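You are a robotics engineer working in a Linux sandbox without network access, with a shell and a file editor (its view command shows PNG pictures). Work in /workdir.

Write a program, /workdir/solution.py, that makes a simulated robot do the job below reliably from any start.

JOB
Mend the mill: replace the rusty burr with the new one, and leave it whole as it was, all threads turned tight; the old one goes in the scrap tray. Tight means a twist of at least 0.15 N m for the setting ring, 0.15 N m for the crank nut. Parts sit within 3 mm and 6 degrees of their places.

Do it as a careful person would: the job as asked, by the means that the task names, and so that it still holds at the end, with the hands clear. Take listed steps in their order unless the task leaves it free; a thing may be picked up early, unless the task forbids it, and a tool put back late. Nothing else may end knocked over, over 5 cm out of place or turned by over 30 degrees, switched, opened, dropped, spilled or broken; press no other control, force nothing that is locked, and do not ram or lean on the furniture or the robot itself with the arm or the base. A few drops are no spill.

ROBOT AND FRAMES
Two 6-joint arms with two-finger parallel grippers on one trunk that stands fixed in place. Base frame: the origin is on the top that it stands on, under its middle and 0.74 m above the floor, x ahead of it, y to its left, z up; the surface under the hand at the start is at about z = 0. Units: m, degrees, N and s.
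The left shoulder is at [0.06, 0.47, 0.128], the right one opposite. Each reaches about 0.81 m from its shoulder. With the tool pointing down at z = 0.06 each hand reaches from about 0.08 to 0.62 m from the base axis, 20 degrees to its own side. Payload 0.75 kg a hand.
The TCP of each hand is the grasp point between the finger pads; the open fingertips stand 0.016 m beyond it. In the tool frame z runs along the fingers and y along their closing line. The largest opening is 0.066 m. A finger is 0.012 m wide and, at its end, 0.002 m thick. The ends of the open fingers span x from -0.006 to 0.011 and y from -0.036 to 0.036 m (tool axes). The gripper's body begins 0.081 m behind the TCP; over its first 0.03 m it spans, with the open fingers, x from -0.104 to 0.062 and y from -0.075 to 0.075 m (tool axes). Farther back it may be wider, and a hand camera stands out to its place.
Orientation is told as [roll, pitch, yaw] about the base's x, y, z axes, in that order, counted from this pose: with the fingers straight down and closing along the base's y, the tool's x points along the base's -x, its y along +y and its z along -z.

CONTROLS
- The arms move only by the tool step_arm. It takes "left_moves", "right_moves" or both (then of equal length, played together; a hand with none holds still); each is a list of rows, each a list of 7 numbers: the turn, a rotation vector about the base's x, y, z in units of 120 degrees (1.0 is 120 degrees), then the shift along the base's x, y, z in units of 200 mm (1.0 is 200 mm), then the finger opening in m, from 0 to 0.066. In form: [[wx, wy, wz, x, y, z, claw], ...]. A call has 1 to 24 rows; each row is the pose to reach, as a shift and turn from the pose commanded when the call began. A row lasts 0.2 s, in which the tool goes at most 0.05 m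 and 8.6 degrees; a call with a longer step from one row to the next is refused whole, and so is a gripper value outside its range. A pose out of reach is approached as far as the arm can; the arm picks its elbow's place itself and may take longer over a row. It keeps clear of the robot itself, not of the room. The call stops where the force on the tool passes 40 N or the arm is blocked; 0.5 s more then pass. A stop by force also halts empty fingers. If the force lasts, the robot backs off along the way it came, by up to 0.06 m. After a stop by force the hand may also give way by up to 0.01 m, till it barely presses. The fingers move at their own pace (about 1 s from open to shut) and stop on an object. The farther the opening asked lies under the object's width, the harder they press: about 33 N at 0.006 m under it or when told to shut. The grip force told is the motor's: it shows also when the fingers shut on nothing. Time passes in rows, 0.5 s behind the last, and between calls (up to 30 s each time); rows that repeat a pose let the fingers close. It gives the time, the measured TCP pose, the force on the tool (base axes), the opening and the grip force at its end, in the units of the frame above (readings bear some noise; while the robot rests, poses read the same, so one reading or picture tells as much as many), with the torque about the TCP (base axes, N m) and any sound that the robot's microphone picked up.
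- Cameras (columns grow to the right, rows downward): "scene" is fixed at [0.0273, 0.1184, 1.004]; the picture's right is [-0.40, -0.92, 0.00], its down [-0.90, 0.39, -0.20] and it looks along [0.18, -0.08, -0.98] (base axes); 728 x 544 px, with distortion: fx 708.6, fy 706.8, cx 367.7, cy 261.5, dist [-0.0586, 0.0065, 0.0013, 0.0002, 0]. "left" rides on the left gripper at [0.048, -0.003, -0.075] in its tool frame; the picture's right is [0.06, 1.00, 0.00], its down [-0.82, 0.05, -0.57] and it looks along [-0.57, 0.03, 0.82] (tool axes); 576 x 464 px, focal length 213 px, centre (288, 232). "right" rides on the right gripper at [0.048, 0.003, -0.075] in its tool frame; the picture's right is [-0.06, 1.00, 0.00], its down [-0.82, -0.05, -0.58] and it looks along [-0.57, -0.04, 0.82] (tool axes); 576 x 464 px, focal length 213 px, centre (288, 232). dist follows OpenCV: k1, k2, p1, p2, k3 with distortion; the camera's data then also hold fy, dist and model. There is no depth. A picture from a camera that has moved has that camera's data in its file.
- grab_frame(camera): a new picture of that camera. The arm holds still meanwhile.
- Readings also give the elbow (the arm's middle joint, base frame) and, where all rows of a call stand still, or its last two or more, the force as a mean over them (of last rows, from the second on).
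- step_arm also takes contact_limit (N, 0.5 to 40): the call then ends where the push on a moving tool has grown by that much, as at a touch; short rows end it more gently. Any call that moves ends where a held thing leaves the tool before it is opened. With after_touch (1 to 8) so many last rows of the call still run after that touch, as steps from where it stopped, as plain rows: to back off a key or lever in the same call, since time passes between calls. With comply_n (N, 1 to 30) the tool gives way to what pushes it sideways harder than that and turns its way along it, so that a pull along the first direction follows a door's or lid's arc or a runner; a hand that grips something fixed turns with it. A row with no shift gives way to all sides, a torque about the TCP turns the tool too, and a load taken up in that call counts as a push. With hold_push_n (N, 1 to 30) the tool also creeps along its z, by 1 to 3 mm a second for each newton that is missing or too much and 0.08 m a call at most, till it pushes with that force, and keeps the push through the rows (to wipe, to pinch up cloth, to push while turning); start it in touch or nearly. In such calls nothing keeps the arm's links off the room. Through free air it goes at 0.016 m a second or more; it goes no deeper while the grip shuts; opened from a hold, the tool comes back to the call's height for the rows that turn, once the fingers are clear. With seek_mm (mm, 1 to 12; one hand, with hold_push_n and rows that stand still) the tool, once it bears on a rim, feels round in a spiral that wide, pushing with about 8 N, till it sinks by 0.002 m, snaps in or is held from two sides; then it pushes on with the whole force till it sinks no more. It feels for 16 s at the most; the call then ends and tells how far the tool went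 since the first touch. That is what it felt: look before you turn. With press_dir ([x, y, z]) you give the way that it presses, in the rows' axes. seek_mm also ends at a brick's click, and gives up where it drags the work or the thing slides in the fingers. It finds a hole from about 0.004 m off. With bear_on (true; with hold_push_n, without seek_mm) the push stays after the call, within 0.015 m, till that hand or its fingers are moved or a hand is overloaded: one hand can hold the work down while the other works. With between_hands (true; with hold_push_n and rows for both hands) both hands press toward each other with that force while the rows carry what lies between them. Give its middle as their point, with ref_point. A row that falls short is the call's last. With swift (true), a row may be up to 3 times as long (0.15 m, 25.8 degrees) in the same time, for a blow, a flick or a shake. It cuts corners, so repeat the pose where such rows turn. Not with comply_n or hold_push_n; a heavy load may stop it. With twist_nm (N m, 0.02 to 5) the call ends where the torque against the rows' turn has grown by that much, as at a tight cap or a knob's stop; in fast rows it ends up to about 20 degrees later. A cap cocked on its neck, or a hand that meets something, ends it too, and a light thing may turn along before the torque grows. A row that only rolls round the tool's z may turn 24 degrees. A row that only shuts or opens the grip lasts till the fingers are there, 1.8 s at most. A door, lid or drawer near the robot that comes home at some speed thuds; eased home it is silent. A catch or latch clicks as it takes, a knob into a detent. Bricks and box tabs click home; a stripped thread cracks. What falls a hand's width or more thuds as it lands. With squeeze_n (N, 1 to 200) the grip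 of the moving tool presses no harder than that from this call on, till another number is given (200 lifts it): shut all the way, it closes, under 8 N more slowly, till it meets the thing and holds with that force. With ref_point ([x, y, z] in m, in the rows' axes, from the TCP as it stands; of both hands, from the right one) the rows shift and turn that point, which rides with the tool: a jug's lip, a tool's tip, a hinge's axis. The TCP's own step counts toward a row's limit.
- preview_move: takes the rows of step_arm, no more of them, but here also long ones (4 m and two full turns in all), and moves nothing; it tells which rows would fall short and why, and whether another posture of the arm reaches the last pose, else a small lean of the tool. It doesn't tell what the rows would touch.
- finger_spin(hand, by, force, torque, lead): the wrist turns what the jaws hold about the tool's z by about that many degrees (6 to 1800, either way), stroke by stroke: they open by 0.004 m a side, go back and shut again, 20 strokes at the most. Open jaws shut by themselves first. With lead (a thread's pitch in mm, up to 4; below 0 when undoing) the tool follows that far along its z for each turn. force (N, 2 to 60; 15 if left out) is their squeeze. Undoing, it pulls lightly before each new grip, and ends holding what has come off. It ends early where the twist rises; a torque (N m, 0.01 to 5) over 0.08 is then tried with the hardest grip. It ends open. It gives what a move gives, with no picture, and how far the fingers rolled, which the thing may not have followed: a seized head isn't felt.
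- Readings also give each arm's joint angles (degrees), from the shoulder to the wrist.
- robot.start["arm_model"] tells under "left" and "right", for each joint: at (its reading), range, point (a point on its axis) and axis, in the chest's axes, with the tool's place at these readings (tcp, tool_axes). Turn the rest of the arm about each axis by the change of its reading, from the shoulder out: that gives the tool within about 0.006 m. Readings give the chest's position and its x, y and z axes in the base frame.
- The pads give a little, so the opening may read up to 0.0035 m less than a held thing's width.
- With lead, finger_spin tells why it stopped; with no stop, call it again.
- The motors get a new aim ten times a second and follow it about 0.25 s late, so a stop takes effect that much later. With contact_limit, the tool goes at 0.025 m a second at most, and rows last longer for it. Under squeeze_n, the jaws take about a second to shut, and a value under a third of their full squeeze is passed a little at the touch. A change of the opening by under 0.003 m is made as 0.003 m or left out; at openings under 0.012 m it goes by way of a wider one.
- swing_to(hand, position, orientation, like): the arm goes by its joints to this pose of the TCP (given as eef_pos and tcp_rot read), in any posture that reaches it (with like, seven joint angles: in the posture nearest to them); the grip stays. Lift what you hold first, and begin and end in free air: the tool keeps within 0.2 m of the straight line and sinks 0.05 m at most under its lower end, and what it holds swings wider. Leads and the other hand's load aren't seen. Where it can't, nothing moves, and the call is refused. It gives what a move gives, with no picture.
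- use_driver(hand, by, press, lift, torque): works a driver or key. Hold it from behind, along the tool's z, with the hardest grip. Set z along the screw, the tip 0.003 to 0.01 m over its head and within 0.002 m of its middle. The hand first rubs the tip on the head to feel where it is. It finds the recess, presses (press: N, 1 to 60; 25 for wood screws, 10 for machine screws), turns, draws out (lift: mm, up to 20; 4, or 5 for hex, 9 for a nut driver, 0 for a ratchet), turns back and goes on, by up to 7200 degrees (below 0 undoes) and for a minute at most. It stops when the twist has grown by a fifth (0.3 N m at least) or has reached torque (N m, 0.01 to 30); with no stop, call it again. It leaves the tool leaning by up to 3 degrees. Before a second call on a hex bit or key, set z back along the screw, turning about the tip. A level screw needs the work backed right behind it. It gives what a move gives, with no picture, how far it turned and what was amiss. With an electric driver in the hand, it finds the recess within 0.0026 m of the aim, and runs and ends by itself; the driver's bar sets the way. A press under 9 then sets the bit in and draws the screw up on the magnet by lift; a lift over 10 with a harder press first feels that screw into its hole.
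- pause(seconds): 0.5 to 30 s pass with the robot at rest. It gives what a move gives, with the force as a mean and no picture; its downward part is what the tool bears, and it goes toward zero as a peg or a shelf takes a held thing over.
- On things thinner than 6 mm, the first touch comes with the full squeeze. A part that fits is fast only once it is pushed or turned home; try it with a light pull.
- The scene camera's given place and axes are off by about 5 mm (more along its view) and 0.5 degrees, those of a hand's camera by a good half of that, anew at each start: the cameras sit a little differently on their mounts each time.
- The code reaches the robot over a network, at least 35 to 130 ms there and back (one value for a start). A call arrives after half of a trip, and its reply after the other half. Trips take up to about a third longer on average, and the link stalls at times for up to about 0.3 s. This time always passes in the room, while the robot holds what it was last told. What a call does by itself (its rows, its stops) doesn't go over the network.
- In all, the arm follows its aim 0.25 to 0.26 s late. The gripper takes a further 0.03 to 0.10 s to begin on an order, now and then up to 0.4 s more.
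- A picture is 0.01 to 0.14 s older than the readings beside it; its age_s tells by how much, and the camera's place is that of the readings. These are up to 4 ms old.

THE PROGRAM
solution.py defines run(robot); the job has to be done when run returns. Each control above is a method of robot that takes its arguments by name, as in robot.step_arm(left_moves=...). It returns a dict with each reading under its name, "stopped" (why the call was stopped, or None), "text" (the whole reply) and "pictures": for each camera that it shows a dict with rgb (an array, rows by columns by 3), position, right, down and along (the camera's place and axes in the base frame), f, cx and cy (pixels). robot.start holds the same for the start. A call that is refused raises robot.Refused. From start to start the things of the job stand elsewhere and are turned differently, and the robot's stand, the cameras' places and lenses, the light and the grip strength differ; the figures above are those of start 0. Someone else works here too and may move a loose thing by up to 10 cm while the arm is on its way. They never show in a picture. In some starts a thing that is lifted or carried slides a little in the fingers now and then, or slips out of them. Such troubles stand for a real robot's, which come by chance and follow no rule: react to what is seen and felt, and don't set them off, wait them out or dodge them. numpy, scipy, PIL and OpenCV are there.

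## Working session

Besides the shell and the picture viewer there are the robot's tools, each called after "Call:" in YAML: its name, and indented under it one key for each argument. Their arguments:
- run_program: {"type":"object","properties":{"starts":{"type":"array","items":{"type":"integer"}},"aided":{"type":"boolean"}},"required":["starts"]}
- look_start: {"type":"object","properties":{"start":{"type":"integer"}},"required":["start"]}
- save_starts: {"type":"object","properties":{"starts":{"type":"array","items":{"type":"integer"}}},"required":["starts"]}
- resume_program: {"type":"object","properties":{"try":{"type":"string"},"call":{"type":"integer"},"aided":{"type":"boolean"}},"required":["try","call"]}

Start 0 reads:
t: 0.0
left_eef_pos: [0.3185, 0.1528, 0.2673]
left_tcp_rot: [0.7, 0.5, -0.2]
left_contact_force: [0.9, -0.5, 0.2]
left_torque: [-0.01, 0.0, 0.01]
left_width: 0.066
left_grip_force: 0.0
left_joint angles: [50.8, 11.4, 0.0, 67.7, 0.0, 101.8, 50.6]
left_elbow: [0.134, 0.379, 0.4099]
right_eef_pos: [0.2813, -0.0654, 0.2668]
right_tcp_rot: [-0.7, 0.4, 0.2]
right_contact_force: [0.6, -0.6, 0.0]
right_torque: [-0.02, 0.0, -0.04]
right_width: 0.066
right_grip_force: 0.0
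right_joint angles: [61.3, 24.3, 0.0, 48.3, 0.0, 108.3, 61.1]
right_elbow: [0.145, -0.314, 0.3771]
chest position: [0.0, -0.0, 0.128]
chest axes: [[1.0, 0.0, 0.0], [0.0, 1.0, 0.0], [0.0, 0.0, 1.0]]
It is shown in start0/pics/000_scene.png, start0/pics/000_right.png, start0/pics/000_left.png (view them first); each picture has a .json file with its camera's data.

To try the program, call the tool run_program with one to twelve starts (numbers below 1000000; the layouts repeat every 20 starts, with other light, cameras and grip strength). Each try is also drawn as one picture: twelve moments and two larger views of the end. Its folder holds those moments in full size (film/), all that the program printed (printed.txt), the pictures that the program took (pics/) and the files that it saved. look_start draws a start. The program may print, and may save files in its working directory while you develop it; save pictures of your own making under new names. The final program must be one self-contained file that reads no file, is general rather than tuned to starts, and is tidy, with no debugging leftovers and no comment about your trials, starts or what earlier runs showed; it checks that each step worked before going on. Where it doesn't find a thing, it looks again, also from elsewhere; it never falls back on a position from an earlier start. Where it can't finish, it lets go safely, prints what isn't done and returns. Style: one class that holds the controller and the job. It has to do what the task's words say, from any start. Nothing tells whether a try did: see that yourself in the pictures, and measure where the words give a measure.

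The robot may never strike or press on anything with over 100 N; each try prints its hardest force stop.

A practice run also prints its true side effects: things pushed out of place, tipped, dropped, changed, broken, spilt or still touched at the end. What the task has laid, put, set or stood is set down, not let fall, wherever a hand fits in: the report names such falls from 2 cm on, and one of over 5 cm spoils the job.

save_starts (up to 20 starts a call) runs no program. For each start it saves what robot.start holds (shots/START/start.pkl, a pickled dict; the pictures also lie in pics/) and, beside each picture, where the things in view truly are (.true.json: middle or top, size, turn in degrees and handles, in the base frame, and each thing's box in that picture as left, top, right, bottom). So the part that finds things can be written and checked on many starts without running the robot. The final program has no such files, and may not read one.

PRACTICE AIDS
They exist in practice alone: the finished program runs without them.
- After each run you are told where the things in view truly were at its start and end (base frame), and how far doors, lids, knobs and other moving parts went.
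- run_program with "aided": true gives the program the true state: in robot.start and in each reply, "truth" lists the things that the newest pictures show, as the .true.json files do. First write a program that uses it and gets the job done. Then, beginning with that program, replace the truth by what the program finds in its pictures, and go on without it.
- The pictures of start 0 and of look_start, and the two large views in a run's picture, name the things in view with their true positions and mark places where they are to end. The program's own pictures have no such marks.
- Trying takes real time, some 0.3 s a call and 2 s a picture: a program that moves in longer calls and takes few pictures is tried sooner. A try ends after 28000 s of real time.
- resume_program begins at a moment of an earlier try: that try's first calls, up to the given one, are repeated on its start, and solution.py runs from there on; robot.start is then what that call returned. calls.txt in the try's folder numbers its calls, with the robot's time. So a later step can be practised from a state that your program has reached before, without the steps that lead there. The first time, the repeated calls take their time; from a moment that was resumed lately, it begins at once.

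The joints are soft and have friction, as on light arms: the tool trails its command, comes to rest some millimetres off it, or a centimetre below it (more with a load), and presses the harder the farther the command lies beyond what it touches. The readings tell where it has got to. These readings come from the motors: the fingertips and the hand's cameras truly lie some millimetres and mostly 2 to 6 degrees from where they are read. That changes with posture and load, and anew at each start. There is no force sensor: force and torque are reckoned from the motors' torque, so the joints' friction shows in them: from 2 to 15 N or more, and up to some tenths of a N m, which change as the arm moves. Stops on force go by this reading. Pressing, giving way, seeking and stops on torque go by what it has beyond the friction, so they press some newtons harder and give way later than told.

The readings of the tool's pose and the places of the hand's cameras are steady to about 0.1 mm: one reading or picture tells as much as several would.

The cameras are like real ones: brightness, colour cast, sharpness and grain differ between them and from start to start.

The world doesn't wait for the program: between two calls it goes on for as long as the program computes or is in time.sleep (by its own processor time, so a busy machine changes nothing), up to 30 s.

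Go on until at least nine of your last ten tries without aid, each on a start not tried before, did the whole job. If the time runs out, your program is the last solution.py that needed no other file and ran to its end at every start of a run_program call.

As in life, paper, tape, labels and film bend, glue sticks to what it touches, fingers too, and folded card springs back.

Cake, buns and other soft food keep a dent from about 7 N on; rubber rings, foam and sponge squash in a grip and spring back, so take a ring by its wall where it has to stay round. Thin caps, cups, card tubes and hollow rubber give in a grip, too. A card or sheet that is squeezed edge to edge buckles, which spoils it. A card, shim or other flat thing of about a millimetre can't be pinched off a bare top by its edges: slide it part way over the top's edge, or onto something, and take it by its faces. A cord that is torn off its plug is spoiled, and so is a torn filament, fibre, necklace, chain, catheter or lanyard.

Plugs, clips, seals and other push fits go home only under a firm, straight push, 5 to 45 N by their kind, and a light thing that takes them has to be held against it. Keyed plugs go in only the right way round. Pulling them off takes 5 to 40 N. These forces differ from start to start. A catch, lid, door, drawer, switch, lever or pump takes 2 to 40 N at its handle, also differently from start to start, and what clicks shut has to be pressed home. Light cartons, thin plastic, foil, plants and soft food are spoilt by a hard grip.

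```bash
cd /workdir; ls -laR . | head -50; cat start0/pics/*.json; nproc; free -g; python3 -V; pip list 2>/dev/null
```

```text
.:
total 16
drwxr-xr-x  4 agent agent 4096 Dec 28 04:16 .
drwxr-xr-x 22 root  root  4096 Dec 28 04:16 ..
drwxr-xr-x  2 agent agent 4096 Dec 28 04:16 pics
drwxr-xr-x  3 agent agent 4096 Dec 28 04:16 start0

./pics:
total 8
drwxr-xr-x 2 agent agent 4096 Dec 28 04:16 .
drwxr-xr-x 4 agent agent 4096 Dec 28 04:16 ..

./start0:
total 12
drwxr-xr-x 3 agent agent 4096 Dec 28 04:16 .
drwxr-xr-x 4 agent agent 4096 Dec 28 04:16 ..
drwxr-xr-x 2 agent agent 4096 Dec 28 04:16 pics

./start0/pics:
total 1312
drwxr-xr-x 2 agent agent   4096 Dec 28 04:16 .
drwxr-xr-x 3 agent agent   4096 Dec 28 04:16 ..
-rw-r--r-- 1 agent agent    198 Jan  1  1970 000_left.json
-rw-r--r-- 1 agent agent 400290 Jan  1  1970 000_left.png
-rw-r--r-- 1 agent agent    199 Jan  1  1970 000_right.json
-rw-r--r-- 1 agent agent 380638 Jan  1  1970 000_right.png
-rw-r--r-- 1 agent agent    275 Jan  1  1970 000_scene.json
-rw-r--r-- 1 agent agent 539050 Jan  1  1970 000_scene.png
{"position": [0.2717, 0.1487, 0.3435], "right": [-0.0567, 0.9983, 0.0127], "down": [0.8219, 0.0394, 0.5683], "along": [0.5668, 0.0426, -0.8227], "f": 212.8, "cx": 288.0, "cy": 232.0, "age_s": 0.047}{"position": [0.2339, -0.0615, 0.3429], "right": [0.0568, 0.9983, -0.0135], "down": [0.8204, -0.039, 0.5705], "along": [0.569, -0.0434, -0.8212], "f": 212.8, "cx": 288.0, "cy": 232.0, "age_s": 0.051}{"position": [0.0273, 0.1184, 1.004], "right": [-0.4023, -0.9155, 0.0], "down": [-0.8975, 0.3943, -0.1975], "along": [0.1808, -0.0794, -0.9803], "f": 708.6, "cx": 367.7, "cy": 261.5, "fy": 706.8, "dist": [-0.0586, 0.0065, 0.0013, 0.0002, 0], "model": "radial", "age_s": 0.09}2
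               total        used        free      shared  buff/cache   available
Mem:               3           0           3           0           0           3
Swap:              0           0           0
Python 3.13.15
```

View /workdir/start0/pics/000_scene.png

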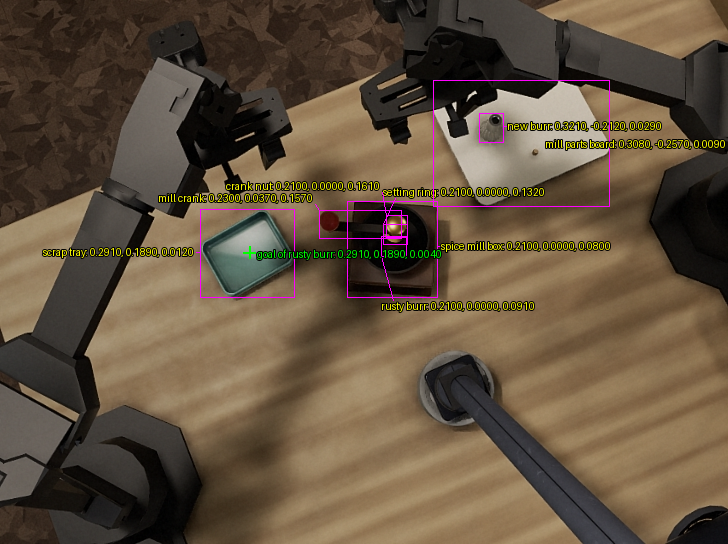

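View /workdir/start0/pics/000_right.png

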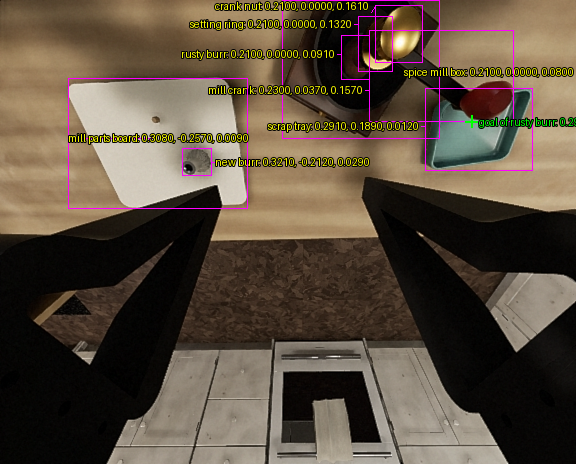

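View /workdir/start0/pics/000_left.png

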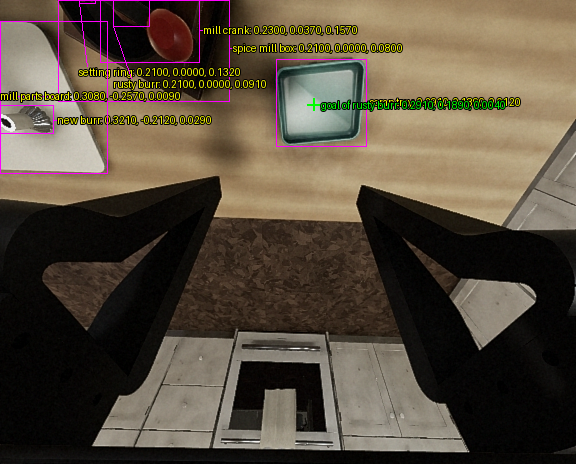

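Call:
save_starts:
  starts: [0,1,2,3,4,5,6,7,8,9,10,11,12,13,14,15,16,17,18,19]

```text
shots/0: start.pkl, pics/000_scene.true.json, pics/000_right.true.json, pics/000_left.true.json
shots/1: start.pkl, pics/000_scene.true.json, pics/000_right.true.json, pics/000_left.true.json
shots/2: start.pkl, pics/000_scene.true.json, pics/000_right.true.json, pics/000_left.true.json
shots/3: start.pkl, pics/000_scene.true.json, pics/000_right.true.json, pics/000_left.true.json
shots/4: start.pkl, pics/000_scene.true.json, pics/000_right.true.json, pics/000_left.true.json
shots/5: start.pkl, pics/000_scene.true.json, pics/000_right.true.json, pics/000_left.true.json
shots/6: start.pkl, pics/000_scene.true.json, pics/000_right.true.json, pics/000_left.true.json
shots/7: start.pkl, pics/000_scene.true.json, pics/000_right.true.json, pics/000_left.true.json
shots/8: start.pkl, pics/000_scene.true.json, pics/000_right.true.json, pics/000_left.true.json
shots/9: start.pkl, pics/000_scene.true.json, pics/000_right.true.json, pics/000_left.true.json
shots/10: start.pkl, pics/000_scene.true.json, pics/000_right.true.json, pics/000_left.true.json
shots/11: start.pkl, pics/000_scene.true.json, pics/000_right.true.json, pics/000_left.true.json
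shots/12: start.pkl, pics/000_scene.true.json, pics/000_right.true.json, pics/000_left.true.json
shots/13: start.pkl, pics/000_scene.true.json, pics/000_right.true.json, pics/000_left.true.json
shots/14: start.pkl, pics/000_scene.true.json, pics/000_right.true.json, pics/000_left.true.json
shots/15: start.pkl, pics/000_scene.true.json, pics/000_right.true.json, pics/000_left.true.json
shots/16: start.pkl, pics/000_scene.true.json, pics/000_right.true.json, pics/000_left.true.json
shots/17: start.pkl, pics/000_scene.true.json, pics/000_right.true.json, pics/000_left.true.json
shots/18: start.pkl, pics/000_scene.true.json, pics/000_right.true.json, pics/000_left.true.json
shots/19: start.pkl, pics/000_scene.true.json, pics/000_right.true.json, pics/000_left.true.json
```

```bash
cd /workdir; ls -R shots/0; cat shots/0/pics/000_scene.true.json; echo; python3 -c "
import pickle
d=pickle.load(open('shots/0/start.pkl','rb'))
for k,v in d.items():
    if k=='pictures':
        for c,p in v.items(): print(c,{a:(b if a!='rgb' else b.shape) for a,b in p.items()})
    else: print(k,':',v)
"
```

```text
shots/0:
pics
start.pkl

shots/0/pics:
000_left.json
000_left.png
000_left.true.json
000_right.json
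000_right.png
000_right.true.json
000_scene.json
000_scene.png
000_scene.true.json
{"time_s": 0.0, "things": [{"name": "spice mill box", "centre": [0.21, 0.0, 0.08], "size": [0.12, 0.12, 0.16], "yaw": 63.0, "tilt": 0, "foot_top_z": [0.0, 0.16], "box": [347, 201, 437, 297]}, {"name": "new burr", "centre": [0.321, -0.212, 0.029], "size": [0.035, 0.035, 0.042], "yaw": 34.0, "tilt": 0, "foot_top_z": [0.008, 0.05], "box": [479, 113, 503, 142]}, {"name": "mill crank", "centre": [0.23, 0.037, 0.157], "size": [0.104, 0.024, 0.04], "yaw": 63.0, "tilt": 0, "foot_top_z": [0.137, 0.177], "box": [319, 210, 401, 238]}, {"name": "setting ring", "centre": [0.21, 0.0, 0.132], "size": [0.03, 0.03, 0.01], "yaw": 63.0, "tilt": 0, "foot_top_z": [0.127, 0.137], "box": [383, 224, 407, 244]}, {"name": "crank nut", "centre": [0.21, 0.0, 0.161], "size": [0.024, 0.024, 0.023], "yaw": 63.0, "tilt": 0, "foot_top_z": [0.149, 0.172], "box": [386, 215, 407, 237]}, {"name": "rusty burr", "centre": [0.21, 0.0, 0.091], "size": [0.035, 0.035, 0.042], "yaw": 63.0, "tilt": 0, "foot_top_z": [0.07, 0.112], "box": [381, 236, 406, 256]}, {"name": "scrap tray", "top": [0.291, 0.189, 0.004], "size": [0.104, 0.084], "yaw": 97.0}, {"name": "scrap tray", "centre": [0.291, 0.189, 0.012], "size": [0.11, 0.09, 0.024], "yaw": 97.0, "tilt": 0, "foot_top_z": [0.0, 0.024], "box": [200, 209, 294, 297]}, {"name": "mill parts board", "centre": [0.308, -0.257, 0.009], "size": [0.22, 0.18, 0.017], "yaw": 90.0, "tilt": 0, "foot_top_z": [0.0, 0.017], "box": [433, 80, 609, 206]}]}
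stopped : None
text : t: 0.0
left_eef_pos: [0.3185, 0.1528, 0.2673]
left_tcp_rot: [0.7, 0.5, -0.2]
left_contact_force: [0.9, -0.5, 0.2]
left_torque: [-0.01, 0.0, 0.01]
left_width: 0.066
left_grip_force: 0.0
left_joint angles: [50.8, 11.4, 0.0, 67.7, 0.0, 101.8, 50.6]
left_elbow: [0.134, 0.379, 0.4099]
right_eef_pos: [0.2813, -0.0654, 0.2668]
right_tcp_rot: [-0.7, 0.4, 0.2]
right_contact_force: [0.6, -0.6, 0.0]
right_torque: [-0.02, 0.0, -0.04]
right_width: 0.066
right_grip_force: 0.0
right_joint angles: [61.3, 24.3, 0.0, 48.3, 0.0, 108.3, 61.1]
right_elbow: [0.145, -0.314, 0.3771]
chest position: [0.0, -0.0, 0.128]
chest axes: [[1.0, 0.0, 0.0], [0.0, 1.0, 0.0], [0.0, 0.0, 1.0]]
t : 0.0
left_eef_pos : [0.3185, 0.1528, 0.2673]
left_tcp_rot : [0.7, 0.5, -0.2]
left_contact_force : [0.9, -0.5, 0.2]
left_torque : [-0.01, 0.0, 0.01]
left_width : 0.066
left_grip_force : 0.0
left_joint angles : [50.8, 11.4, 0.0, 67.7, 0.0, 101.8, 50.6]
left_elbow : [0.134, 0.379, 0.4099]
right_eef_pos : [0.2813, -0.0654, 0.2668]
right_tcp_rot : [-0.7, 0.4, 0.2]
right_contact_force : [0.6, -0.6, 0.0]
right_torque : [-0.02, 0.0, -0.04]
right_width : 0.066
right_grip_force : 0.0
right_joint angles : [61.3, 24.3, 0.0, 48.3, 0.0, 108.3, 61.1]
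right_elbow : [0.145, -0.314, 0.3771]
chest position : [0.0, -0.0, 0.128]
chest axes : [[1.0, 0.0, 0.0], [0.0, 1.0, 0.0], [0.0, 0.0, 1.0]]
scene {'position': array([0.0273, 0.1184, 1.004 ]), 'right': array([-0.4023, -0.9155,  0.    ]), 'down': array([-0.8975,  0.3943, -0.1975]), 'along': array([ 0.1808, -0.0794, -0.9803]), 'f': 708.6, 'cx': 367.7, 'cy': 261.5, 'fy': 706.8, 'dist': array([-0.0586,  0.0065,  0.0013,  0.0002,  0.    ]), 'model': 'radial', 'age_s': 0.09, 'rgb': (544, 728, 3)}
right {'position': array([ 0.2339, -0.0615,  0.3429]), 'right': array([ 0.0568,  0.9983, -0.0135]), 'down': array([ 0.8204, -0.039 ,  0.5705]), 'along': array([ 0.569 , -0.0434, -0.8212]), 'f': 212.8, 'cx': 288.0, 'cy': 232.0, 'age_s': 0.051, 'rgb': (464, 576, 3)}
left {'position': array([0.2717, 0.1487, 0.3435]), 'right': array([-0.0567,  0.9983,  0.0127]), 'down': array([0.8219, 0.0394, 0.5683]), 'along': array([ 0.5668,  0.0426, -0.8227]), 'f': 212.8, 'cx': 288.0, 'cy': 232.0, 'age_s': 0.047, 'rgb': (464, 576, 3)}
arm_model : {'left': {'at': [50.83, 11.43, 0.01, 67.65, -0.01, 101.84, 50.61], 'range': [[-175.0, 175.0], [-104.0, 70.0], [0.0, 0.0], [2.0, 178.0], [-175.0, 175.0], [-105.0, 126.0], [-175.0, 175.0]], 'point': [[0.06, 0.47, -0.048], [0.06, 0.47, 0.0], [0.06, 0.47, 0.0], [0.1344, 0.3786, 0.2823], [0.2585, 0.2264, 0.3202], [0.3205, 0.1503, 0.3391], [0.3195, 0.1516, 0.2344]], 'axis': [[0.0, 0.0, -1.0], [0.7752, 0.6317, 0.0], [0.0, 0.0, 0.0], [0.7752, 0.6317, 0.0], [-0.6202, 0.7612, -0.1894], [0.7752, 0.6317, 0.0002], [0.01, -0.0126, 0.9999]], 'slides': [False, False, False, False, False, False, False], 'tcp': [0.3186, 0.1528, 0.1394], 'tool_axes': [[-1.0, 0.0029, 0.0092], [0.003, 0.9999, 0.0125], [-0.0092, 0.0126, -0.9999]]}, 'right': {'at': [61.35, 24.34, 0.0, 48.26, 0.01, 108.25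, 61.14], 'range': [[-175.0, 175.0], [-104.0, 70.0], [0.0, 0.0], [2.0, 178.0], [-175.0, 175.0], [-105.0, 126.0], [-175.0, 175.0]], 'point': [[0.06, -0.47, -0.048], [0.06, -0.47, 0.0], [0.06, -0.47, 0.0], [0.1453, -0.3139, 0.2488], [0.2368, -0.1464, 0.3087], [0.2826, -0.0627, 0.3386], [0.2818, -0.0641, 0.2338]], 'axis': [[0.0, 0.0, 1.0], [-0.8775, 0.4795, 0.0], [0.0, 0.0, 0.0], [-0.8775, 0.4795, 0.0], [0.4576, 0.8373, 0.2991], [-0.8775, 0.4795, 0.0001], [-0.0072, -0.0129, -0.9999]], 'slides': [False, False, False, False, False, False, False], 'tcp': [0.2812, -0.0653, 0.1389], 'tool_axes': [[-1.0, -0.0028, 0.0064], [-0.0029, 0.9999, -0.0129], [-0.0064, -0.0129, -0.9999]]}}
```

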